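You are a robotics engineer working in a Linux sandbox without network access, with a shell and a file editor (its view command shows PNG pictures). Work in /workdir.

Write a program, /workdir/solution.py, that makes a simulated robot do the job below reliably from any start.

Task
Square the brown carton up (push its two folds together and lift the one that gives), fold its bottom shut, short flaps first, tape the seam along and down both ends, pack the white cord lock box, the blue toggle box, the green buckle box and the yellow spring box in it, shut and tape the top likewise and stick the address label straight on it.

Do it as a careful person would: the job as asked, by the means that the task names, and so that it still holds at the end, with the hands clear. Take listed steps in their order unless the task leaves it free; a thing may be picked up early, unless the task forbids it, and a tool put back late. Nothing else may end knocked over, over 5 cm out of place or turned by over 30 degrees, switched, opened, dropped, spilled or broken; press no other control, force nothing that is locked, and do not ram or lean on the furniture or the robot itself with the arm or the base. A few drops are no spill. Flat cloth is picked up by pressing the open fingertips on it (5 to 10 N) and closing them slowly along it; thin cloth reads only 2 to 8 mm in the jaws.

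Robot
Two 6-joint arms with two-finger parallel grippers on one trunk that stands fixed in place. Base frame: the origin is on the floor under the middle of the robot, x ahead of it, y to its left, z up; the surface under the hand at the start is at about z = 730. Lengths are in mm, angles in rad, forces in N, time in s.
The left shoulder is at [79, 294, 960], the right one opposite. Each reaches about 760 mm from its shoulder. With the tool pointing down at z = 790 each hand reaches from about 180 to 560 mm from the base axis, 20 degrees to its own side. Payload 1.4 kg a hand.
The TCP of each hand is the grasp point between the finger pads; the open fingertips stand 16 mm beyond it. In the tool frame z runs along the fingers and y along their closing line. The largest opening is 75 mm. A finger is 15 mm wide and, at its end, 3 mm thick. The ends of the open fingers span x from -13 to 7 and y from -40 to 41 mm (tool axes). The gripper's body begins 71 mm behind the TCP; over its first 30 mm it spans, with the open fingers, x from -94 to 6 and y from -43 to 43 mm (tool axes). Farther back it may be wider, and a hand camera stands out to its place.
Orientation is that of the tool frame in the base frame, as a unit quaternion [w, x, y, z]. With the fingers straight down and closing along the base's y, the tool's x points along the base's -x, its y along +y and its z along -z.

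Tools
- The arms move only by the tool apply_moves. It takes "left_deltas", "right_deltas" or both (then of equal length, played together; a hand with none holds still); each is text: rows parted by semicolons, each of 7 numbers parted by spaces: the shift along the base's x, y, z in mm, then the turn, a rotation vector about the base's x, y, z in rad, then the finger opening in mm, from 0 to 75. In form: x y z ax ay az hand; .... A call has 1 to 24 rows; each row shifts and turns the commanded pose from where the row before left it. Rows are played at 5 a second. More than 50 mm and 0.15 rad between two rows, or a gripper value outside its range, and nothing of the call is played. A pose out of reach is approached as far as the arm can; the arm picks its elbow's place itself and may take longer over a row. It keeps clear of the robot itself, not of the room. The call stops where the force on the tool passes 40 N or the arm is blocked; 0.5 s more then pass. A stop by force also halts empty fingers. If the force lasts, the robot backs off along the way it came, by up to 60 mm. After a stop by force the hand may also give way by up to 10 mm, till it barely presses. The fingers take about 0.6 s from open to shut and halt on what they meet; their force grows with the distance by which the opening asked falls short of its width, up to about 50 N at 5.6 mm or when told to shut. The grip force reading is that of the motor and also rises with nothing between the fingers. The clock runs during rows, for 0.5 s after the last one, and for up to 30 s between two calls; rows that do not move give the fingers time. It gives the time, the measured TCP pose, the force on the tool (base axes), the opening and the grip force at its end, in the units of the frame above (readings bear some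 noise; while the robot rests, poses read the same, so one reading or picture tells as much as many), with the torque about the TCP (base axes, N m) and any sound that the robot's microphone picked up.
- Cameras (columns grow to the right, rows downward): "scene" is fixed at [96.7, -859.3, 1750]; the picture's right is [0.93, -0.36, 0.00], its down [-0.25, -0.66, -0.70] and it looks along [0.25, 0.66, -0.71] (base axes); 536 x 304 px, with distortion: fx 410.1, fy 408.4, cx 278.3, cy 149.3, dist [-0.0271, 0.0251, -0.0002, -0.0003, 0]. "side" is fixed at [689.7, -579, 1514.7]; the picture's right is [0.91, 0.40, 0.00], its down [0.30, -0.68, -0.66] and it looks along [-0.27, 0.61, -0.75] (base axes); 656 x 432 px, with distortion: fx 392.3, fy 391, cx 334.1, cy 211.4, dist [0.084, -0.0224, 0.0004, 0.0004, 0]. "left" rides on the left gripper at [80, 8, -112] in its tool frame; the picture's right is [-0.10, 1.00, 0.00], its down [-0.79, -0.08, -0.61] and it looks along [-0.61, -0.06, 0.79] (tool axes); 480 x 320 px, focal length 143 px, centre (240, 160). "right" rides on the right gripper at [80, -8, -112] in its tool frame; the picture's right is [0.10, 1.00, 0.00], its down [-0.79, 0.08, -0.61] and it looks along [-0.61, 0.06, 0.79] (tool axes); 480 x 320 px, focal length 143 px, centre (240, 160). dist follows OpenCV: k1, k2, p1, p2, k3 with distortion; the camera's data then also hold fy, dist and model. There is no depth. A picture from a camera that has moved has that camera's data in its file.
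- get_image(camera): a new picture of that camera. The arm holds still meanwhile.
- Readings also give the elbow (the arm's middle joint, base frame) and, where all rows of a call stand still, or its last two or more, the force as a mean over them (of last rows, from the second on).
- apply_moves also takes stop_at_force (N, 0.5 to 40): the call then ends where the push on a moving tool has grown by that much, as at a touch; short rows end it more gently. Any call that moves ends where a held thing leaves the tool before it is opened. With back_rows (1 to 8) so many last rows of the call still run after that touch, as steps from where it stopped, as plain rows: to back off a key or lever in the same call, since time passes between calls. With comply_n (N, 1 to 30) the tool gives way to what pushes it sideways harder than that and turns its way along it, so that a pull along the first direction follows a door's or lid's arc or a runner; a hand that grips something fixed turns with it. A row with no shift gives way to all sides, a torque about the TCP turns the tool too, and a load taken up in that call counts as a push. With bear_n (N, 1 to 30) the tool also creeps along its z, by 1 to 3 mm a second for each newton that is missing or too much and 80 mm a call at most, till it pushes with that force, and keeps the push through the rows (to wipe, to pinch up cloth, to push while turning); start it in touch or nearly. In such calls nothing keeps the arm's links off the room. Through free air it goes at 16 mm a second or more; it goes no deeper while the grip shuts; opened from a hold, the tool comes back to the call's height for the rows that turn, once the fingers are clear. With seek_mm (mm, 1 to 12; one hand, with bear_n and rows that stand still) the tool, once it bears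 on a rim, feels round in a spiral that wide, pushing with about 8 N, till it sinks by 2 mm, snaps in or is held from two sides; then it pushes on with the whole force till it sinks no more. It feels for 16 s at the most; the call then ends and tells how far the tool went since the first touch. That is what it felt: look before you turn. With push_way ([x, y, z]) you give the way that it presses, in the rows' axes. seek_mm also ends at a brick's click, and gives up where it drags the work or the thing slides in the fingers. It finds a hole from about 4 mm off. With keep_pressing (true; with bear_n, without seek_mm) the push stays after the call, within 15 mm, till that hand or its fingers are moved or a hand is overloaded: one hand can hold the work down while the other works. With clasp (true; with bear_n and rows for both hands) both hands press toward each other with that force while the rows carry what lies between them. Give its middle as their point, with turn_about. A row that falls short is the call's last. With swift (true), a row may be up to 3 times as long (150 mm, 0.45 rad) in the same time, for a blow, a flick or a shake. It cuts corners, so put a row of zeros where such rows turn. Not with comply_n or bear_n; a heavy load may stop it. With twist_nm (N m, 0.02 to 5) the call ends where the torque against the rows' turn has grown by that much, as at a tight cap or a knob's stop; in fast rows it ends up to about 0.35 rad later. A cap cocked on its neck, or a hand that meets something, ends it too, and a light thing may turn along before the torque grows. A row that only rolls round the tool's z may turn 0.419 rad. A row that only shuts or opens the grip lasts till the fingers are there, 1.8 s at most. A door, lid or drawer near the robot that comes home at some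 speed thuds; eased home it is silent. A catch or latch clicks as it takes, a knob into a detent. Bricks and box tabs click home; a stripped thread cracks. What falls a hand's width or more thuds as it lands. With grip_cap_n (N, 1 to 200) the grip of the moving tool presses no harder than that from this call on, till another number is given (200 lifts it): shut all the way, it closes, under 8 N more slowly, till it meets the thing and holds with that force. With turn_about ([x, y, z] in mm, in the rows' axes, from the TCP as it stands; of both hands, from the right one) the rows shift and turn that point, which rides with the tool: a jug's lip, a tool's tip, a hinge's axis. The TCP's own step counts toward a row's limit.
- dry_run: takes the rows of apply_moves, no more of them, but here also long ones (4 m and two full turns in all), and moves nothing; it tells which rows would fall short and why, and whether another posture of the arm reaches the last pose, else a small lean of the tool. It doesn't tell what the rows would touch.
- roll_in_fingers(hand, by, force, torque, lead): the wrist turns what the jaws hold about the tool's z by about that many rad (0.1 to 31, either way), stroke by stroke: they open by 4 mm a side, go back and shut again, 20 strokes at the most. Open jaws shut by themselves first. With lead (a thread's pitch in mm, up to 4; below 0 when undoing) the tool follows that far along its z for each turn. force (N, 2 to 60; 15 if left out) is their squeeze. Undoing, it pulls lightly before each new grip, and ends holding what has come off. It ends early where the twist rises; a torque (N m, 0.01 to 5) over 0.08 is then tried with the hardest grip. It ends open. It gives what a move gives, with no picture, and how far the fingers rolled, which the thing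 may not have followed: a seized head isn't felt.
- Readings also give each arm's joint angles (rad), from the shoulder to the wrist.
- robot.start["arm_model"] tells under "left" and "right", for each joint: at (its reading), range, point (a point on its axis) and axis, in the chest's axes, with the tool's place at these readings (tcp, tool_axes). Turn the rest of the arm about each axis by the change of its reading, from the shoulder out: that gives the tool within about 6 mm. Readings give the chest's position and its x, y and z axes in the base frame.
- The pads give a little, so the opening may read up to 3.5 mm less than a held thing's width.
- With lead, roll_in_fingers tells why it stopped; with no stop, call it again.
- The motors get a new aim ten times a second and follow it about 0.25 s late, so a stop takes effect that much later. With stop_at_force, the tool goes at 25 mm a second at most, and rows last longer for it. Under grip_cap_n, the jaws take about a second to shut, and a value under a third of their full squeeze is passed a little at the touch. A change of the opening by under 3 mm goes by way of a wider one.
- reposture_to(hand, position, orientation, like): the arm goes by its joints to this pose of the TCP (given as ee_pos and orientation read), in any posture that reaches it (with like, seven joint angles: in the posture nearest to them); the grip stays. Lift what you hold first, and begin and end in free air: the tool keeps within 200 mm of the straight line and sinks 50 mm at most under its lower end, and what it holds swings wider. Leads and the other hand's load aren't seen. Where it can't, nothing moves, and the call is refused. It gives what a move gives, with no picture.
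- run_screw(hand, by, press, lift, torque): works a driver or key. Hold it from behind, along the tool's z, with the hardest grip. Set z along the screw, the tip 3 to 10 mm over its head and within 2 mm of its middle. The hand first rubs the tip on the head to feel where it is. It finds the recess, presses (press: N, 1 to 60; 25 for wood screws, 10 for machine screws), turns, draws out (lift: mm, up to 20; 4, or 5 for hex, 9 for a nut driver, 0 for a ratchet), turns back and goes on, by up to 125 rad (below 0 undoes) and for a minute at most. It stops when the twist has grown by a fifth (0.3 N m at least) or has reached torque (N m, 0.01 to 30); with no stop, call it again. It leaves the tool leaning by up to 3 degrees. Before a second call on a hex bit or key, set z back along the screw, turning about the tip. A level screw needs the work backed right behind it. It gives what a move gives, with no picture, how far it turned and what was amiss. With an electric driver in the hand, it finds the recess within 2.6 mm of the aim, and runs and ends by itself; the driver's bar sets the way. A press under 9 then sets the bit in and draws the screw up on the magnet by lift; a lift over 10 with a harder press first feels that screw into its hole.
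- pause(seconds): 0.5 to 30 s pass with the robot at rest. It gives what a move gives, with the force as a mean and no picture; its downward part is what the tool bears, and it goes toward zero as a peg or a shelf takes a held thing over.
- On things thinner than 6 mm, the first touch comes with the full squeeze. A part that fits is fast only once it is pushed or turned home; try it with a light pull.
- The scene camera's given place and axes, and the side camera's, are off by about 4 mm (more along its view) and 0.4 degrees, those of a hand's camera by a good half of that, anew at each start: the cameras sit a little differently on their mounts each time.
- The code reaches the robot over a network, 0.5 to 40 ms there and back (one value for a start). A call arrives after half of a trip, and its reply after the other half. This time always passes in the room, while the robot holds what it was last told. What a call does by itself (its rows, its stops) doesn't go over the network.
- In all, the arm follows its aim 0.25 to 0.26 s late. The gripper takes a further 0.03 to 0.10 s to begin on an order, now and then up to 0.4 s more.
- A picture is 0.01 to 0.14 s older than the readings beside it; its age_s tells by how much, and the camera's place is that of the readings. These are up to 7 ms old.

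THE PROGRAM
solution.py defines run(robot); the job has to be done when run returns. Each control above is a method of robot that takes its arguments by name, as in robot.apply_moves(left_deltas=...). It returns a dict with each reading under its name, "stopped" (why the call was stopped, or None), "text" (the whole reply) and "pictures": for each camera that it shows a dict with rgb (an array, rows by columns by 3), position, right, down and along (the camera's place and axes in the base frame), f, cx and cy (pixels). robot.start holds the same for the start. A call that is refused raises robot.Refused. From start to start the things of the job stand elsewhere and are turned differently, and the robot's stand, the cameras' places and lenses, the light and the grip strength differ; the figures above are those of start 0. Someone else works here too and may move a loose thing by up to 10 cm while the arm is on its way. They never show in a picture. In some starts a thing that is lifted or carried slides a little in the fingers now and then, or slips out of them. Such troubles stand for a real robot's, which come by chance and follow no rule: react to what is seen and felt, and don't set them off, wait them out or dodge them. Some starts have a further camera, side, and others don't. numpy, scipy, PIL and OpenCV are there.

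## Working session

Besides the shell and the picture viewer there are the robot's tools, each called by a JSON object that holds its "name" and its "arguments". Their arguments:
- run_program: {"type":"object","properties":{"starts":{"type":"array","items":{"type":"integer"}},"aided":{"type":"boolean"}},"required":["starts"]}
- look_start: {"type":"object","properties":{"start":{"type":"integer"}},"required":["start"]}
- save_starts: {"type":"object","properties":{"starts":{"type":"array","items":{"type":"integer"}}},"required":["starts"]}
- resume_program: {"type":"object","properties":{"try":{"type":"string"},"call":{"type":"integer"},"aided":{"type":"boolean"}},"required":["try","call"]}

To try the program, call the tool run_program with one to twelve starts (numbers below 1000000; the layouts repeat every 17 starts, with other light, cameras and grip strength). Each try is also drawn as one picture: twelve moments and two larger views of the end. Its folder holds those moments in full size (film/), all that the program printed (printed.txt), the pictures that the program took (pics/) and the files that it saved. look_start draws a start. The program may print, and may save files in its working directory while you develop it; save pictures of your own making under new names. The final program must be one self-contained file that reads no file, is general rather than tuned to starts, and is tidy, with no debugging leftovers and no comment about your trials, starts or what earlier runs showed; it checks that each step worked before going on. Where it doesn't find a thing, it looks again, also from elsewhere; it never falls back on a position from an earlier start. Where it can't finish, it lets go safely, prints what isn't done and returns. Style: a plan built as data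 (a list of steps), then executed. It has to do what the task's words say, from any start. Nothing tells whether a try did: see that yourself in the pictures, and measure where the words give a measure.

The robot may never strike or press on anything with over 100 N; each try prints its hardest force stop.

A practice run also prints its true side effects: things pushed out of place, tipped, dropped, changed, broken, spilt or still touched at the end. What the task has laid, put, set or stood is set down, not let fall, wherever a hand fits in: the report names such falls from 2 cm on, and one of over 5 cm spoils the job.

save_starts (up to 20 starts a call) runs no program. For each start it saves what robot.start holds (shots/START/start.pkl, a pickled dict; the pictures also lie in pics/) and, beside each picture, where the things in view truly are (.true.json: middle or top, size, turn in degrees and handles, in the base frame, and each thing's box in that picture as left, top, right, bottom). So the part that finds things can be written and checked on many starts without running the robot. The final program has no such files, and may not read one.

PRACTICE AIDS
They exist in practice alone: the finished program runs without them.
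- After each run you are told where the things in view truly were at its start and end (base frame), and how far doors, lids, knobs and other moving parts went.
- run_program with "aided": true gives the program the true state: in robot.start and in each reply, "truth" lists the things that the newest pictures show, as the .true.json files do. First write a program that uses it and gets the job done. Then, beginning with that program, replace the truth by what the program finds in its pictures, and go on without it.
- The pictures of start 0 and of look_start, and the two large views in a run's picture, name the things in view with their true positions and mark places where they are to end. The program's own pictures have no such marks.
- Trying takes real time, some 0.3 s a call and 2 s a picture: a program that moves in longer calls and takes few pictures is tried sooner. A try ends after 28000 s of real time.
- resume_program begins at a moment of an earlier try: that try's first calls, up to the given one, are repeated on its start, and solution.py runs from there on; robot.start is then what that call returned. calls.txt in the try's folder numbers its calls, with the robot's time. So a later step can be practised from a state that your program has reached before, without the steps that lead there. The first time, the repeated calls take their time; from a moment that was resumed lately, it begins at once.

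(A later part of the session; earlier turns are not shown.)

```bash
cd /workdir; cat src/d_motion.py dev.py solution.py tools/fake.py
```

```text
# ---------------------------------------------------------------------------
# Moving the arms
# ---------------------------------------------------------------------------

FAST, STEADY, SLOW = 38, 16, 8              # mm a row
ROOM = 22                                   # clearance on the way
LEVERS = vec(400, 400, 350, 260, 220, 160)  # mm a radian, to weigh the joints


class Mover:
    """The robot together with what it knows of the things around it."""

    def __init__(self, robot):
        self.robot, self.things = robot, {}
        self.arms = {hand: Arm(hand) for hand in HANDS}
        self.ignored = ()                   # things that planning takes as cleared away
        self.random = np.random.default_rng(0)
        self.note(robot.start)
        for hand in HANDS:
            self.restart(hand)

    def note(self, reply):
        self.reply = {key: value for key, value in reply.items() if key != "pictures"}
        for hand, arm in self.arms.items():
            arm.reading = np.delete(np.array(reply[hand + "_joint angles"], float), 2)

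    def opening(self, hand):
        return float(self.reply[hand + "_finger_gap"])

    def read_pose(self, hand):
        pose = shift(*self.reply[hand + "_ee_pos"])
        pose[:3, :3] = Rotation.from_quat(np.roll(self.reply[hand + "_orientation"], -1)).as_matrix()
        return pose

    def restart(self, hand):
        """Go on from where the arm has come to rest."""
        arm = self.arms[hand]
        arm.command, arm.sure, arm.lead = self.read_pose(hand), False, np.zeros(6)
        arm.aim = Aim(None, arm.aim.gap)
        arm.aim = Aim(arm.pose(), arm.aim.gap)

    def anchor(self, hand):
        """Make the robot's commanded pose equal to the one kept here."""
        arm = self.arms[hand]
        quaternion = np.roll(Rotation.from_matrix(arm.command[:3, :3]).as_quat(), 1)
        try:
            self.note(self.robot.reposture_to(hand=hand, position=origin(arm.command).tolist(),
                                              orientation=quaternion.tolist(),
                                              like=list(self.reply[hand + "_joint angles"])))
            arm.sure = not self.reply["stopped"]
        except self.robot.Refused:
            arm.sure = False

    def wait(self, seconds):
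        self.note(self.robot.pause(seconds=seconds))

    def send(self, commands):
        """Play lists of (commanded pose, opening), one list for each hand that moves."""
        rows = {hand: [] for hand in commands}
        for step in zip(*commands.values()):
            changes = {}
            for hand, (pose, gap) in zip(commands, step):
                before, self.arms[hand].command = self.arms[hand].command, pose
                changes[hand] = np.r_[origin(pose) - origin(before),
                                      rotation_vector(pose @ inv(before)), gap]
            parts = int(max(max(norm(c[:3]) / 49, norm(c[3:6]) / 0.148) for c in changes.values())) + 1
            for hand, c in changes.items():
                rows[hand] += [" ".join(f"{v:.6f}" for v in (*c[:6] / parts, c[6]))] * parts
        for first in range(0, max(map(len, rows.values())), 24):
            self.note(self.robot.apply_moves(
                **{hand + "_deltas": "; ".join(rows[hand][first:first + 24]) for hand in rows}))
            if self.reply["stopped"] or "out of reach" in self.reply["text"]:
                for hand in rows:
                    self.restart(hand)
                raise Trouble(f"the arm stopped ({self.reply['stopped'] or 'out of reach'})")

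    def move(self, paths, speed=STEADY, dwell=0):
        """Move the hands in step along straight lines through their lists of aims."""
        commands = {hand: [] for hand in paths}
        for k in range(max(map(len, paths.values()))):
            goals = {hand: aims[min(k, len(aims) - 1)] for hand, aims in paths.items()}
            rows = max(self.rows_needed(hand, goal, speed) for hand, goal in goals.items())
            for hand, goal in goals.items():
                arm = self.arms[hand]
                start, before = arm.aim, arm.settings(arm.aim)[0]
                at = goal.at if goal.force.any() else start.at
                for share in np.arange(1, rows + 1) / rows:
                    force = start.force + share * (goal.force - start.force)
                    reading, told = arm.settings(Aim(blend(start.pose, goal.pose, share), 0, force, at))
                    arm.lead = np.clip(arm.lead + 2 * (reading - before), -DRAG, DRAG)
                    before = reading
                    commands[hand].append((arm.told(told + arm.lead), goal.gap))
                arm.aim = goal
        self.send({hand: rows + rows[-1:] * dwell for hand, rows in commands.items()})

    def rows_needed(self, hand, goal, speed):
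        start = self.arms[hand].aim
        distance, angle = apart(start.pose, goal.pose)
        return int(max(distance / speed, angle / (2 + speed / 7), norm(goal.force - start.force) / 2.5)) + 1

    def settle(self, hand, tolerance=1.0):
        """Trim away what friction has left of the way to the aim. Only in free air."""
        arm = self.arms[hand]
        wanted, told = arm.settings(arm.aim)
        for _ in range(3):
            if norm(point_of(arm.pose(), *arm.aim.at) - point_of(arm.aim.pose, *arm.aim.at)) < tolerance:
                return
            miss = wanted - arm.reading
            back = (miss * arm.lead < 0) & (abs(miss) * LEVERS > tolerance / 2)
            arm.lead = np.where(back, 0.7 * DRAG * np.sign(miss), arm.lead + miss)
            self.send({hand: [(arm.told(told + arm.lead), arm.aim.gap)] * 2})

    def grip(self, hand, gap):
        self.move({hand: [self.arms[hand].aim._replace(gap=gap)]}, dwell=4)

    def nudge(self, offsets, speed=STEADY):
        """Shift the hands, leaving off any push."""
        self.move({hand: [Aim(moved(self.arms[hand].aim.pose, offset), self.arms[hand].aim.gap)]
                   for hand, offset in offsets.items()}, speed)

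    # -- Keeping clear -------------------------------------------------------

    def obstacles(self, skip=()):
        return ROBOT_BODY + [b for name, thing in self.things.items()
                             if name not in skip + self.ignored for b in thing.blocks()]

    def standing_balls(self, hand):
        arm = self.arms[hand]
        return arm.balls(arm.angles(), self.opening(hand), arm.held)

    def route(self, hand, start, goal, gap):
        """Joint angles from start to goal that keep clear of everything (a lazy road map)."""
        arm, blocks, other = self.arms[hand], self.obstacles(), self.standing_balls(OTHER[hand])

        def room(q):
            balls = arm.balls(q, gap, arm.held)
            to_other = norm(balls[..., None, :3] - other[:, :3], axis=-1) - other[:, 3]
            return balls[..., :3], np.minimum(block_distance(balls[..., :3], blocks),
                                              to_other.min(-1)) - balls[..., 3]

        ends = [room(start), room(goal)]

        def free(q):
            centres, clearance = room(q)
            need = ROOM
            for end_centres, end_clearance in ends:
                need = np.minimum(need, end_clearance - 2 + 0.12 * norm(centres - end_centres, axis=-1))
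            return (clearance >= need).all(-1) & (abs(arm.solve(arm.tool(q))[0] - q) < 0.01).all(-1)

        def line(a, b):
            return np.linspace(a, b, int(norm((b - a) * LEVERS) / 15) + 2)

        if free(line(start, goal)).all():
            return [start, goal]
        for count in (120, 400):
            nodes = self.stepping_stones(hand, start, goal, count)
            nodes = np.vstack([start, goal, nodes[free(nodes)]])
            cost = norm((nodes[:, None] - nodes) * LEVERS, axis=-1)
            cost = cost * (1 + cost / 1000) + 30
            proven = set()
            for _ in range(2 * count):
                before = csgraph.dijkstra(cost, indices=1, return_predecessors=True)[1]
                if before[0] < 0:
                    break
                path = [0]
                while path[-1] != 1:
                    path.append(before[path[-1]])
                for a, b in zip(path, path[1:]):
                    if (a, b) in proven or free(line(nodes[a], nodes[b])).all():
                        proven.add((a, b))
                    else:
                        cost[a, b] = cost[b, a] = 0
                if proven.issuperset(zip(path, path[1:])):
                    return list(nodes[path])
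        raise Trouble(f"no free way for the {hand} arm")

    def stepping_stones(self, hand, start, goal, count):
        """Postures near the two ends and above the way between them."""
        arm = self.arms[hand]
        share = np.clip(self.random.uniform(-0.5, 1.5, (count, 1)), 0, 1)
        size = self.random.uniform(0.1, 1, (count, 1))
        q = start + share * (goal - start) + 0.35 * size ** 2 * self.random.normal(size=(count, 6))
        poses = arm.tool(q) @ shift(z=-self.random.uniform(0, 80, count) * size[:, 0])
        offsets = size * (self.random.normal(size=(count, 3)) * 90 * size + 200 * Z)
        q, spare = arm.solve(moved(poses, offsets))
        return np.clip(q, JOINT_LOW + 0.1, JOINT_HIGH - 0.1)[(spare > -0.6) & (q[:, 2] > 0.7)]

    def travel(self, hand, pose, gap=None):
        """Bring a hand to a pose in free air, round whatever is in the way."""
        arm = self.arms[hand]
        gap = arm.aim.gap if gap is None else gap
        goal, spare = arm.solve(pose)
        if spare < 0:
            raise Trouble(f"the {hand} arm does not reach")
        width = self.opening(hand) if arm.held else max(gap, arm.aim.gap)
        corners = self.route(hand, arm.solve(arm.aim.pose)[0], goal, width)
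        stride = 22 if arm.held else 34
        path = np.vstack([np.linspace(a, b, int(norm((b - a) * LEVERS) / stride) + 2)[1:]
                          for a, b in zip(corners, corners[1:])])
        self.move({hand: [Aim(p, gap) for p in arm.tool(path)]}, 50, dwell=1)
        if not arm.sure:
            self.anchor(hand)

    def merit(self, hand, poses, gap, near=(), skip=(), held=None, beside=None, margin=0):
        """How well tool poses (candidates, moments) can be taken up, in mm of room to spare.

        near: for each moment, the things that the fingertips work on; the rest of the hand
        only has to miss those, by the margin. beside: balls of the other arm. Above 0 a candidate will do.
        """
        arm = self.arms[hand]
        q, spare = arm.solve(poses)
        score = np.minimum(120 * (spare.min(-1) - 0.04), 30)
        fit = (score > 0) & (abs(np.diff(q, axis=1)) < 2).all((1, 2))
        score[~fit] -= 100
        if not fit.any():
            return score
        balls = arm.balls(q[fit], gap, held)[..., 1:, :]
        room = (block_distance(balls[..., :3], self.obstacles(skip)) - balls[..., 3]).min((1, 2)) - 4
        if beside is not None:
            room = np.minimum(room, ball_distance(balls, beside).min(-1) - 2)
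        body = balls[..., :BODY_BALLS - 1, :]
        for k, things in enumerate(near):
            blocks = [b for thing in things for b in thing.blocks()]
            gaps = block_distance(body[:, k, :, :3], blocks) - body[:, k, :, 3]
            room = np.minimum(room, np.interp(gaps.min(-1) - margin, (-12, -2, 6), (-80, 19, 30)))
        score[fit] = np.minimum(score[fit], room)
        return score
"""development harness: loads src/*.py into one namespace, counts calls, saves/resumes state"""
import glob,pickle,sys,time,types,os
sys.path[:0]=['/workdir','/workdir/tools']
S=types.ModuleType('core'); sys.modules['core']=S
for f in sorted(glob.glob(os.environ.get('SRC','/workdir/src')+'/*.py')): exec(compile(open(f).read(),f,'exec'),S.__dict__)
from core import *
import lib0
np.set_printoptions(precision=1,suppress=True,linewidth=200)
class Tap:
    def __init__(s,r,n=0): s.r=r; s.n=n; s.start=r.start; s.Refused=r.Refused; s.truth=r.start.get('truth',[]); s.pics=0
    def __getattr__(s,k):
        f=getattr(s.r,k)
        def g(**kw):
            r=f(**kw); s.n+=1
            if k=='get_image': s.truth=r.get('truth',[]); s.pics+=1
            else:
                for l in r['text'].split('\n'):
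                    if l and not l.startswith(('left_','right_','chest','t:')) and 'joints allow' not in l and 'stops so far' not in l and l.strip('rip, ')!='heard:': print('  !!',s.n,l[:160])
            return r
        return g
def save(m,name=None):
    r=m.robot; m.robot=None; pickle.dump(m,open('s%03d.pk'%r.n,'wb')); m.robot=r
    if name: print('[%s: call %d]'%(name,r.n))
def restore(robot,run,n,start='*'):
    m=pickle.load(open(glob.glob(f'/workdir/runs/{run:03d}_start{start}')[0]+'/s%03d.pk'%n,'rb')); m.robot=Tap(robot,n); return m
def TT(m): return {t['name'].replace('brown carton ',''):t for t in m.robot.truth}
def true_carton(T):
    o,R,th,fl,e=lib0.carton_from_truth(T); P=np.eye(4); P[:3,:3]=R; P[:3,3]=o+R@vec(-75*cos(th),1.75+75*sin(th),0)
    c=Carton(P,th-90); c.flaps=np.array([[fl.get(k+e,np.nan) for k in 'lbrf'] for e in 'tb'])
    if R[2,2]<-.7: c.pose=P@turn('x',180); c.skew=-c.skew; c.flaps=c.flaps[::-1][:,[0,3,2,1]]
    if abs(R[2,2])>.7 and c.pose[1,0]<0: c.pose=c.pose@turn('z',180); c.flaps=np.roll(c.flaps,2,1)
    return c
def snap(m,cam='side',name=None):
    r=m.robot.get_image(camera=cam); r['last']=m.reply if 'arm_model' not in m.reply else {k:v for k,v in m.reply.items() if k!='arm_model'}
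    pickle.dump(r,open((name or 'p%03d'%m.robot.n)+'.pkl','wb')); return TT(m)
def state(m,cam='side',note=''):
    T=snap(m,cam)
    try: c=true_carton(T)
    except Exception: print(m.robot.n,note,'no carton'); return m.things.get('carton')
    print('#%d'%m.robot.n,note,'c',origin(c.pose).round(),'yaw %.0f skew %.0f'%(yaw_of(c.pose),c.skew),c.flaps[0].round(),*(['tilt %.0f'%np.degrees(np.arccos(min(1,c.pose[2,2])))] if .05<c.pose[2,2]<.999 else []))
    old=m.things.get('carton'); c.flaps=np.where(np.isnan(c.flaps),old.flaps if old else 0,c.flaps); c.weight=old.weight if old else 1; m.things['carton']=c; save(m); return c
def start4(robot,n=0,old=None):
    """Mover with the known calibration and furniture of start 4"""
    from cal4 import CAL
    from lay import truth
    r=Tap(robot,n)
    if old: d=pickle.load(open(glob.glob(f'/workdir/runs/{old:03d}_*')[0]+'/p%03d.pkl'%n,'rb')); r.start=d['last']
    m=TruthJob(r); T=truth(4); m.loose=list(LOOSE)
    for h,a in m.arms.items():
        o,b={'left':([.27,.29,.03,.54,1.12,.46],[2.1,-1,-2,.0021,-.0171,0]),'right':([.02,1.01,.02,-2.76,.38,-2.92],[-11.3,2.7,-2.8,.005,-.0297,0])}[h]; a.offset=np.radians(o); a.base=ARM_BASE[h]@twist(vec(*b))
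        if old: a.aim=Aim(None,d['cmd'][h][2])
        m.restart(h)
        if old: a.command=np.eye(4); a.command[:3,3],a.command[:3,:3]=d['cmd'][h][:2]
    m.things['table'],m.things['room']=make_table(spot(255,-58,730,0),710,1056); m.things['stand']=make_stand(spot(730,55,730,0))
    for b in BOXES: m.things[b]=make_box(spot(*T[b]['centre'],T[b]['yaw']))
    L=spot(643,-357,805,0); m.things['label']=make_label(L); m.things['feeder']=make_feeder(L); m.things['gun']=make_gun(spot(476,-457,759,0))
    return m
def true_pose(m,name,cams=('side','scene')):
    t=snap(m,'side').get(name)
    return None if t is None else spot(*t['centre'],t['yaw'])
class TruthJob(Job):
    def see(m,name):
        if name=='carton': return state(m)
        t=snap(m).get({'gun':'red tape gun','label':'address label'}.get(name,name)); o=m.things[name]
        if t and name!='label': o.pose=spot(*t['centre'],yaw_of(o.pose)+wrap(t['yaw']-yaw_of(o.pose),180))
        print('#%d'%m.robot.n,name,origin(o.pose).round(),round(yaw_of(o.pose)),t and t.get('tilt')); save(m); return o
    confirm=see
    def gun_truth(m):
        g=TT(m).get('red tape gun'); a=m.arms['right']
        if not g: return None
        c,R=lib0.gun_from_truth(g,(a.pose()@a.held.pose)[:3,:3]); P=shift(*c); P[:3,:3]=R; return P
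    def see_held(m,hand):
        snap(m); P=m.gun_truth(); a=m.arms['right']
        if P is not None: print('in hand',apart(a.held.pose,inv(a.pose())@P)); a.held.pose=inv(a.pose())@P
    def peek(m,note):
        F=lambda h:'%s%s'%((point_of(m.arms[h].pose(),*m.arms[h].aim.at)-point_of(m.arms[h].aim.pose,*m.arms[h].aim.at)).round(),np.round(m.reply[h+'_wrist_force']))
        c=state(m,note=note+' L'+F('left')+' R'+F('right'))
        if m.arms['right'].held and m.arms['right'].held.weight>3 and (P:=m.gun_truth()) is not None: P=inv(c.pose)@P; print('    roller',(point_of(P,*ROLLER)-TOP*Z).round(),'swing %.0f'%np.degrees(np.arcsin(-P[0,0])),'axis',(P[:3,2]*57.3).round())
def look_from(m,hand,target,az,el,dist,name):
    """camera at target + dist*dir(az,el), tool z roughly at the target"""
    cam=vec(79.5,-7.8*SIGN[hand],-112.2)
    a,e,r,off,d=combinations(az,el,range(0,360,20),(-10,10,25,40),dist)
    D=np.c_[cos(e)*cos(a),cos(e)*sin(a),sin(e)]
    P=shift(*(target+d[:,None]*D).T)@pointing(a+180,90-e,r)@turn('y',off)@shift(*-cam)
    ch=m.choose(hand,P[:,None],OPEN,d/10,beside=m.standing_balls(OTHER[hand]))
    if ch.merit<0: print('no look',name,ch.merit); return
    m.travel(hand,ch.poses[0],OPEN); m.wait(.5); snap(m,hand,name)
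import sys; sys.path.insert(0,'/workdir')
from dev import *
def steps(m):
    g=make_gun(inv(TAPING_GRIP)); F=lambda p:(lambda c:m.folding_poses(c,p)); T=lambda c:m.taping_poses(c,g)
    def PK(c):
        for k in (0,1,2): yield m.packing_poses(c,k)
        yield from m.folding_poses(c,True)
    return [lambda:m.place_carton(m.squaring_poses,(420,-90,90),range(60,121,10)),m.open_carton,m.overbend_carton,
      lambda:m.place_carton(F(False),(410,-50,100),range(70,131,15),(90,)),
      lambda:m.fold_short_flaps(False),lambda:m.fold_long_flap(FAR,False),lambda:m.fold_long_flap(NEAR,False),
      lambda:m.place_carton(T,(440,-25,140),range(116,157,8)),m.take_gun,m.tape,
      lambda:m.place_carton(lambda c:(),(420,-20,90),range(70,131,10),(90,-90)),
      lambda:m.place_carton(PK,(410,60,90),range(75,121,15),(-90 if m.things['carton'].pose[2,1]<0 else 90,)),
      *[lambda b=b:m.pack(b) for b in BOXES],
      lambda:m.fold_short_flaps(True),lambda:m.fold_long_flap(FAR,True),lambda:m.fold_long_flap(NEAR,False),
      lambda:m.place_carton(T,(500,50,140),range(116,157,8)),m.take_gun,m.tape,
      lambda:m.place_carton(m.label_poses,(450,0,90),range(60,121,10)),m.stick_label,
      lambda:m.relocate('gun',[make_gun(spot(476,-457,759,0))]),lambda:[m.park(h) for h in HANDS]]
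def run(robot):
    m=start4(robot); t0=time.time()
    for k,f in enumerate(steps(m)):
        save(m); print('== step',k,'call',m.robot.n,'%.0fs'%(time.time()-t0)); f()
"""dry test of solution.py's logic with an ideal robot"""
import sys,runpy; sys.path[:0]=['/workdir','/workdir/tools']
import dev; from dev import *
from lay import start,truth
def send(m,commands):
    for h,rows in commands.items():
        a=m.arms[h]; a.command=rows[-1][0]; a.reading=a.settings(a.aim)[0]; g=rows[-1][1]
        m.reply[h+'_finger_gap']=g or (50 if h=='left' else 22)*(not m.reply[h+'_finger_gap']<15)
    m.robot.n+=1; m.rows=getattr(m,'rows',0)+len(rows)+2.5
Mover.send=send; Mover.anchor=lambda m,h:0; Mover.wait=lambda m,s:0; TruthJob.peek=lambda m,n:0; TruthJob.see_held=lambda m,h:0
def see(m,n):
    if n not in m.things: m.things[n]=true_carton(truth(4)); m.things[n].flaps[:]=0
    t=m.things[n]; s='%s %s %d'%(n,origin(t.pose).round(),yaw_of(t.pose))
    if s!=getattr(m,'last',0): print('  ',s,'t=%.0f'%(getattr(m,'rows',0)/5))
    m.last=s; return t
TruthJob.see=TruthJob.confirm=see; dev.save=lambda *a:0
class R: start=start(4); Refused=Exception
runpy.run_path('solution.py')['run'](R)
```

```bash
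cd /workdir; cat src/f_holds.py
```

```text
# ---------------------------------------------------------------------------
# Choosing hand poses. Nothing moves here, so work places can be tried out in thought.
# ---------------------------------------------------------------------------

Choice = collections.namedtuple("Choice", "merit poses hand gap")

AT_TIP = shift(3, 0, -TIP)                  # puts the middle of the fingertips at a frame's origin
OWN_END = {"left": 0, "right": 2}           # the short side of the carton that a hand works at
SHORT_FOLD = (-20, 0, 30, 60, 95, 125, 145, 160)
ON_STACK = 95                               # a short flap lies on the boxes
LONG_FOLD = (-14, 0, 30, 60, 90)
NEAR, FAR = LONG_SIDES
AMPLE = 18                                  # merit that needs no bettering
LAG = 0.25
OVERHANG = 5                                # of a corner beyond the table's edge
GUN_GRIP = shift(-54, -17, -4) @ pointing(0, 0)
HALF_TURN = turn("z", 180)
TAPING_GRIP = GUN_GRIP @ HALF_TURN
HOVER = shift(z=-60)                        # from a grip back to where the hand waits
BOX_GAP, GUN_GAP, LABEL_GAP = 60, 60, 40    # openings beside these things

# Angle of the short walls and push between the folds, as the flat carton opens.
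OPENING = ((0, 8), (9, 10), (9, 17), (10, 24), (20, 17), (30, 11), (45, 7), (60, 5), (74, 4))
OVERBEND = (100, 115, 128, 140)

# Along the seam and layer of each box. They are stacked under the right short flap, which
# can then be held down on them, and leave the left one room to be creased right in.
SLOTS = ((-50, 0), (15, 0), (-58, 1), (2, 1))
LABEL_ASIDE = 32                            # from the seam to the label's middle
LABEL_THIRD = 38

# The roller's way: along the seam, above the top, and how far the gun's head swings back.
REACH = END + ROLLER_RADIUS
STROKE = {"before": (-REACH - 25, -52, -3), "start": (-REACH, -52, -3), "rise": (-REACH, -10, 0),
          "on": (-HALF_LENGTH + 5, ROLLER_RADIUS, 0), "tacked": (-35, ROLLER_RADIUS, 5),
          "off": (HALF_LENGTH - 8, ROLLER_RADIUS, 36), "drop": (REACH, -10, 46),
          "finish": (REACH, -50, 48)}


def lowest_point(thing):
    return min(origin(pose)[2] - abs(pose[2, :3]) @ half for pose, half in thing.blocks())


def rested(thing, above=0):
    """The thing lowered or raised till it stands on the table."""
    return thing.at(moved(thing.pose, (TABLE + above - lowest_point(thing)) * Z))


def touching(poses, normal):
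    """Poses whose fingertips' middle is on a surface, moved so that they just touch it."""
    corners = (TIP_CORNERS - TIP_CORNERS.mean(0)) @ np.swapaxes(poses[..., :3, :3], -1, -2)
    return moved(poses, -(corners * normal[..., None, :]).sum(-1).min(-1)[..., None] * normal)


def gun_on(carton, along, above, swing):
    """Pose of the gun with its roller at a place of the stroke."""
    return (carton.pose @ shift(along, 0, TOP + above) @ turn("y", 90 + swing) @ turn("x", -90)
            @ shift(*-ROLLER))


def tumble_between(carton, goal):
    """The quarter turn about its length, if any, that takes a carton to a goal."""
    return wrap(90 * round(azimuth(carton.pose[2, 1:3]) / 90 - azimuth(goal.pose[2, 1:3]) / 90))


def carton_way(carton, goal):
    """The carton at moments of its way to a goal."""
    tumble = tumble_between(carton, goal)
    level = goal.pose @ turn("x", -tumble)
    way = [carton.at(blend(carton.pose, level, share) @ turn("x", share * tumble))
           for share in np.linspace(0, 1, 5)]
    return [carton] + [rested(moment, 16 if tumble else 5) for moment in way] + [rested(goal)]


def sliding_way(thing, goal):
    return [thing.at(blend(thing.pose, goal.pose, share)) for share in np.linspace(0, 1, 4)]


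def bed_of(carton):
    """Frame on the table under the left fold of the lying carton, x along it."""
    return spot(*point_of(carton.wall(3), y=HALF_LENGTH)[:2], TABLE, yaw_of(carton.pose))


def right_fold(angle):
    """The fold that gives, in the frame of bed_of."""
    radius = 2 * HALF_WIDTH + 5 * sin(angle)
    return shift(-2 * HALF_LENGTH - CARD * sin(angle) - radius * cos(angle), 0, radius * sin(angle) + CARD)


def box_grips(offsets, leans, tilts):
    """Tool poses in a box's frame, across its width, and how awkward each is."""
    end, offset, lean, tilt = combinations((0, 180), offsets, leans, tilts)
    grips = (turn("z", end) @ shift(offset, 0, 3) @ turn("x", tilt) @ pointing(180, lean)
             @ shift(z=abs(lean) / 5) @ AT_TIP)
    return grips, abs(lean) / 6 + abs(tilt)


def gun_grips():
    """Tool poses in the gun's frame, across its handle, and how awkward each is."""
    end, lean = combinations((0, 180), (-10, 0, 10, 20))
    return GUN_GRIP @ turn("y", -lean) @ turn("z", end), abs(lean) / 3


class Planner(Mover):
    def choose(self, hand, poses, gap, cost=0, **conditions):
        merit = self.merit(hand, poses, gap, **conditions)
        best = np.argmax(merit - cost - 50 * (merit <= 0))
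        return Choice(merit[best], poses[best], hand, gap)

    def on_carton(self, hand, poses, gap, cost, states, **conditions):
        """The best of poses that touch the carton, which is in given states meanwhile."""
        return self.choose(hand, poses, gap, cost, near=[[state] for state in states],
                           skip=("carton",), **conditions)

    def pick_poses(self, hand, name, grips, gap, cost=0, places=None):
        """A hand over and at a thing, with the same grip at each of some places."""
        places = places or [self.things[name]]
        poses = [place.pose @ grips @ back for place in places for back in (HOVER, np.eye(4))]
        return self.choose(hand, np.stack(poses, 1), gap, cost, skip=(name, "table"),
                           near=[[self.things["table"]]] * len(poses), margin=6)

    def drag_poses(self, hand, name, way, along, height):
        """A fingertip that bears on a thing all along its way over the table."""
        direction, lean = combinations(range(-90, 91, 15), (10, 25, 40, 50))
        tips = np.array([[*point_of(moment.pose, along)[:2], TABLE + height] for moment in way])
        tips = np.vstack([tips[0] + 40 * Z, tips, tips[-1] + 40 * Z])
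        poses = touching(shift(*tips.T) @ pointing(direction, lean)[:, None] @ AT_TIP, Z)
        return self.choose(hand, poses, 0, lean / 5, skip=(name, "table"),
                           near=[[moment, self.things["table"]] for moment in way[:1] + way])

    def at_folds(self, hand, carton, angles, tools, gap):
        """The best forward lean for tool poses given in the frame of bed_of."""
        forward = np.arange(0, 31, 10.0)
        poses = np.stack([bed_of(carton) @ shift(*origin(place)) @ turn("x", -forward) @ tool
                          for place, tool in tools], 1)
        lowest = carry(poses, TIP_CORNERS)[..., 2].min(-1)
        poses = moved(poses, np.maximum(TABLE - lowest, 0)[..., None] * Z)
        return self.choose(hand, poses, gap, forward / 1.5, skip=("carton", "table"),
                           near=[[carton.opened(max(angle, 2)), self.things["table"]] for angle in angles])

    def stop_poses(self, carton, angles):
        """The left fingers over, before and against the left fold, as the walls rise."""
        stations = [(18, 45, angles[0]), (18, 0, angles[0])] + [(2, 0, angle) for angle in angles]
        tools = [(shift(x, 0, z), pointing(0, -max(20, angle - 52), 90) @ AT_TIP) for x, z, angle in stations]
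        return self.at_folds("left", carton, [angle for *_, angle in stations], tools, 0)

    def lift_poses(self, carton):
        """The shut right fingers over, before and against the right fold, as it rises."""
        angles = [angle for angle, _ in OPENING]
        tools = [(right_fold(angle), pointing(0, -2 - angle / 6, 90)
                  @ shift(0, -3, np.interp(angle, (10, 60), (8, 20))) @ AT_TIP) for angle in angles]
        before = [(moved(tools[0][0], (-16, 0, z)), tools[0][1]) for z in (45, 0)]
        return self.at_folds("right", carton, [0, 0] + angles, before + tools, 0)

    def hook_poses(self, carton, angles):
        """The open right fingers over, before and astride the right fold."""
        def hook(depth):
            return pointing(0, 22, 90) @ shift(0, OPEN / 2, depth) @ AT_TIP

        tools = ([(moved(right_fold(angles[0]), (-25, 0, z)), hook(20)) for z in (45, 0)]
                 + [(right_fold(angle), hook(22)) for angle in angles]
                 + [(right_fold(angle), hook(28)) for angle in OVERBEND])
        return self.at_folds("right", carton, [angles[0]] * 2 + [*angles, *OVERBEND], tools, OPEN)

    def squaring_poses(self, carton):
        yield self.lift_poses(carton)
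        yield self.stop_poses(carton, (0, OVERBEND[0]))
        yield self.hook_poses(carton, (22, 60))

    def packing_poses(self, carton, number, box=None):
        """The left hand over and at a box, if one is given, and on its way down into the carton."""
        along, layer = SLOTS[number]
        grips, cost = box_grips((14, 26), (0, 8, 16), (0,))
        k, tilt, pitch, across = combinations(range(len(grips)), (0, 6, 12), (10, 25), (0, 10))
        grips, cost = grips[k.astype(int)], cost[k.astype(int)] + tilt / 4 + across / 10
        height = -SHORT_HINGE + CARD / 2 + (2 * layer + 1) * BOX_HALF[2]
        drop = np.maximum(4 + BOX_HALF[1] * sin(tilt), 0 if layer else 11)
        slot = carton.pose @ shift(along, across, height + drop) @ turn("z", 90)
        rise = LONG_HINGE + FLAP + 45 - height
        poses = [moved(slot, share * rise * Z) @ turn("x", tilt) @ turn("y", share ** 2 * pitch) @ grips
                 for share in (1, 0.7, 0.35, 0)]
        poses = [pose @ inv(grips) @ turn("z", 180 * (grips[:, 0, 0] < 0)) @ grips for pose in poses]
        near = [[carton]] * len(poses)
        if box:
            poses = [box.pose @ grips @ HOVER, box.pose @ grips] + poses
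            near = [[self.things["table"]]] * 2 + near
        return self.choose("left", np.stack(poses, 1), BOX_GAP + 4, cost, near=near, margin=3,
                           skip=("carton", "table", *BOXES[:number + 1]))

    def label_poses(self, carton):
        """One hand at the feeder and on the carton with the label; the other pressing it on."""
        label, options = self.things["label"], []
        veer, lean, roll, facing, side = combinations((-30, -15, 0, 15, 30), (62, 68), (90, -90),
                                                      (0, 180), (1, -1))
        grips = shift(-LABEL_THIRD - 1) @ pointing(veer, lean, roll) @ AT_TIP
        goals = carton.pose @ shift(0, side * LABEL_ASIDE, TOP + 3) @ turn("z", facing)
        poses = [label.pose @ shift(x, 0, z) @ grips for x, z in ((-50, 10), (0, 0), (-25, 55))] \
            + [goals @ shift(x, 0, z) @ grips for x, z in ((15, 75), (0, 0), (-55, 12))]
        for hand in HANDS:
            hold = self.choose(hand, np.stack(poses, 1), 12, abs(veer) / 2 + (68 - lean) / 2 - side - roll / 90,
                               near=[[self.things["feeder"]]] * 3 + [[carton]] * 3,
                               skip=("carton", "label", "feeder"))
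            goal = inv(carton.pose) @ hold.poses[4] @ inv(hold.poses[1]) @ label.pose
            options.append((hold, self.press_poses(OTHER[hand], carton, [point_of(goal, 5)[:2]],
                                                   beside=self.sweep(hand, hold.poses[4], 12))))
        return max(options, key=lambda option: min(choice.merit for choice in option))

    def clasp_poses(self, hand, way):
        """Shut fingers against an end wall: before, all along the carton's way, and after.

        Of a tumble the hands leave the last part to the table, as the carton is set down.
        """
        phase, slant = combinations(range(0, 360, 10), (-54, -46, -38, -28, 28, 38, 46, 54))
        grip = (shift(CARD / 2 + 3 * sin(abs(slant))) @ turn("y", -90) @ turn("z", phase)
                @ turn("x", slant) @ AT_TIP)
        lag = SIGN[hand] * LAG * tumble_between(way[0], way[-1]) * np.r_[0, np.linspace(0, 1, len(way) - 2), 1]
        walls = np.array([moment.wall(OWN_END[hand]) for moment in way]) @ turn("x", lag)
        walls = np.array([walls[0] @ shift(22), *walls, walls[-1] @ shift(22)])
        return self.on_carton(hand, walls @ grip[:, None], 0, abs(abs(slant) - 38) / 4,
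                              way[:1] + way + way[-1:])

    def straddle_poses(self, carton, **conditions):
        """Open left fingers above and on the two long flaps, ahead of the gun."""
        lean, swing, roll, along = combinations(range(10, 61, 10), (-25, -12, 0, 12, 25), (0, 180), (45, 70))
        poses = touching(carton.pose @ shift(along, 0, TOP) @ pointing(180 + swing, lean, roll) @ AT_TIP, Z)
        return self.on_carton("left", np.stack([moved(poses, 70 * Z), poses], 1), OPEN,
                              abs(swing) / 3 + abs(lean - 35) / 10,
                              [carton.shut()] * 2, **conditions)

    def stroke_poses(self, carton, gun):
        """The right hand's poses along the stroke, for a gun held as given."""
        poses = np.array([gun_on(carton, *place) for place in STROKE.values()]) @ inv(gun.pose)
        shut = carton.shut()
        return self.on_carton("right", poses[None], 22, 0, [shut] * len(poses), held=gun)

    def sweep(self, hand, poses, gap, held=None):
        """All the balls of an arm at some poses."""
        arm = self.arms[hand]
        return arm.balls(arm.solve(poses)[0], gap, held).reshape(-1, 4)

    def taping_poses(self, carton, gun):
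        """The stroke, the hold on both flaps at its start and the hold on the carton at its end."""
        stroke = self.stroke_poses(carton, gun)
        yield stroke
        yield self.straddle_poses(carton, beside=self.sweep("right", stroke.poses[[1, 4]], 22, gun))
        yield self.press_poses("left", carton.shut(),
                               [(along, -56) for along in (0, -50, 50, -85)],
                               beside=self.sweep("right", stroke.poses[[-3, -1]], 22, gun))

    def push_poses(self, hand, carton, side):
        """A fingertip that pushes a long flap shut from outside."""
        direction, lean, roll = combinations(range(0, 360, 20), (25, 35, 45, 55), range(0, 360, 30))
        flaps = np.array([carton.flap(side, angle) for angle in LONG_FOLD])
        places = shift(*point_of(flaps, CARD / 2, 0, 58).T)
        poses = touching(places @ pointing(direction, lean, roll)[:, None] @ AT_TIP, flaps[:, :3, 0])
        return self.on_carton(hand, poses, 0, self.awkwardness(hand, carton, direction),
                              [carton.folded({side: max(angle, 0)}) for angle in LONG_FOLD])

    def backing_poses(self, hand, carton, side, **conditions):
        """A fingertip before and against a long wall, just under its crease."""
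        direction, lean, roll = combinations(range(0, 360, 20), (15, 25, 35, 45, 55), range(0, 360, 30))
        wall = carton.wall(side)
        places = shift(*np.array([point_of(wall, out, 0, LONG_HINGE - 12) for out in (20, CARD / 2)]).T)
        poses = touching(places @ pointing(direction, lean, roll)[:, None] @ AT_TIP, wall[:3, 0])
        return self.on_carton(hand, poses, 0, self.awkwardness(hand, carton, direction), [carton] * 2,
                              **conditions)

    def awkwardness(self, hand, carton, direction):
        """A cost for a hand that does not come from its own end of the carton."""
        return abs(wrap(direction + 180 - yaw_of(carton.wall(OWN_END[hand])))) / 15

    def short_flap_poses(self, hand, carton, most=180):
        """A fingertip that folds a short flap in, with the palm between the long flaps."""
        side, angles = OWN_END[hand], np.minimum(SHORT_FOLD, most)
        first, aside, roll = combinations((25, 35, 45), (-12, -6, 0, 6, 12), (90, -90))
        poses = []
        for angle in angles:
            lean = first * np.interp(angle, (0, 95, 150), (1, 0.55, 0.04))
            tool = carton.wall(side) @ turn("x", aside) @ pointing(180, lean, roll)
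            across = carton.wall(side)[:3, 1]
            centring = np.clip(-(tool[:, :3, :3] @ vec(-40, 0, -85)) @ across, -42, 42)
            tool[:, :3, 3] = point_of(carton.flap(side, angle), 4, 0, 55) + centring[:, None] * across
            poses.append(tool @ AT_TIP)
        states = [carton.folded({side: max(angle, 0) if angle < 130 else np.nan}) for angle in angles]
        return self.on_carton(hand, np.stack(poses, 1), 0, abs(aside) / 3 + (45 - first) / 5, states)

    def press_poses(self, hand, carton, places, height=TOP, **conditions):
        """A fingertip above and on the top, at one of some places (along, across)."""
        direction, lean, roll, k = combinations(range(0, 360, 30), (10, 25, 40), range(0, 360, 45),
                                                range(len(places)))
        along, across = np.array(places, float)[k.astype(int)].T
        poses = touching(carton.pose @ shift(along, across, height) @ pointing(direction, lean, roll) @ AT_TIP, Z)
        return self.on_carton(hand, np.stack([moved(poses, 50 * Z), poses], 1), 0, lean / 8 + k,
                              [carton] * 2, **conditions)

    def long_flap_poses(self, carton, side, packed=False):
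        """The hand that pushes a long flap shut, its poses, and those of the other hand.

        The other hand backs the opposite wall or, on the boxes, holds the short flap down.
        """
        options = []
        for hand in ("left",) if packed else ("right", "left")[::int(sin(90 * side))]:
            push = self.push_poses(hand, carton, side)
            beside = self.sweep(hand, push.poses[[1, -1]], 0)
            if packed:
                hold = self.press_poses("right", carton.folded({2: ON_STACK, side: 70}),
                                        [(-62, -26 * sin(90 * side))], SHORT_HINGE - 3, beside=beside)
            else:
                hold = self.backing_poses(OTHER[hand], carton, 4 - side, beside=beside)
            options.append((hand, push, hold))
            if min(push.merit, hold.merit) > AMPLE:
                break
        return max(options, key=lambda option: min(option[1].merit, option[2].merit))

    def folding_poses(self, carton, packed):
        """All that shutting the upper flaps takes."""
        yield self.short_flap_poses("left", carton)
        yield self.short_flap_poses("right", carton, ON_STACK if packed else 180)
        yield from self.long_flap_poses(carton.folded({0: 90, 2: 90}), FAR, packed)[1:]
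        yield from self.long_flap_poses(carton.folded({0: 90, 2: 90, FAR: 53}), NEAR)[1:]

    def footing(self, thing, skip):
        """Room (mm) that a thing on the table has from the edge and from the other things."""
        points = thing.points()
        (table, half), = self.things["table"].blocks()
        feet = carry(inv(table), points[points[:, 2] < points[:, 2].min() + 8])
        inside = (half[:2] - abs(feet[:, :2])).min()
        return min(inside + OVERHANG, block_distance(points, self.obstacles(skip + ("table",))).min() - 8)

    def best_place(self, places, needs, least=0):
        """The first of some places where all needs are amply met, or else the best."""
        best, most = None, least
        for count, place in enumerate(itertools.islice(places, 60 if least else 500)):
            merit = np.inf
            for choice in needs(place):
                merit = min(merit, choice.merit)
                if merit <= most:
                    break
            if merit > most:
                best, most = place, merit
            if best and most > AMPLE * (1 - count / 70):
                break
        return best

    def free_places(self, name, thing, ideal, yaws, spread=(180, 270), room=0):
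        """A thing at free places of the table, those near an ideal (x, y, yaw) first."""
        level = inv(spot(*origin(thing.pose)[:2], 0, yaw_of(thing.pose))) @ rested(thing).pose
        x, y, yaw = combinations(range(-spread[0], spread[0] + 1, 30), range(-spread[1], spread[1] + 1, 45), yaws)
        for k in np.argsort(norm(np.c_[x, 0.6 * y, 3 * (yaw - ideal[2])], axis=1)):
            place = thing.at(spot(ideal[0] + x[k], ideal[1] + y[k], 0, yaw[k]) @ level)
            if self.footing(place, (name,)) > room:
                yield place
```

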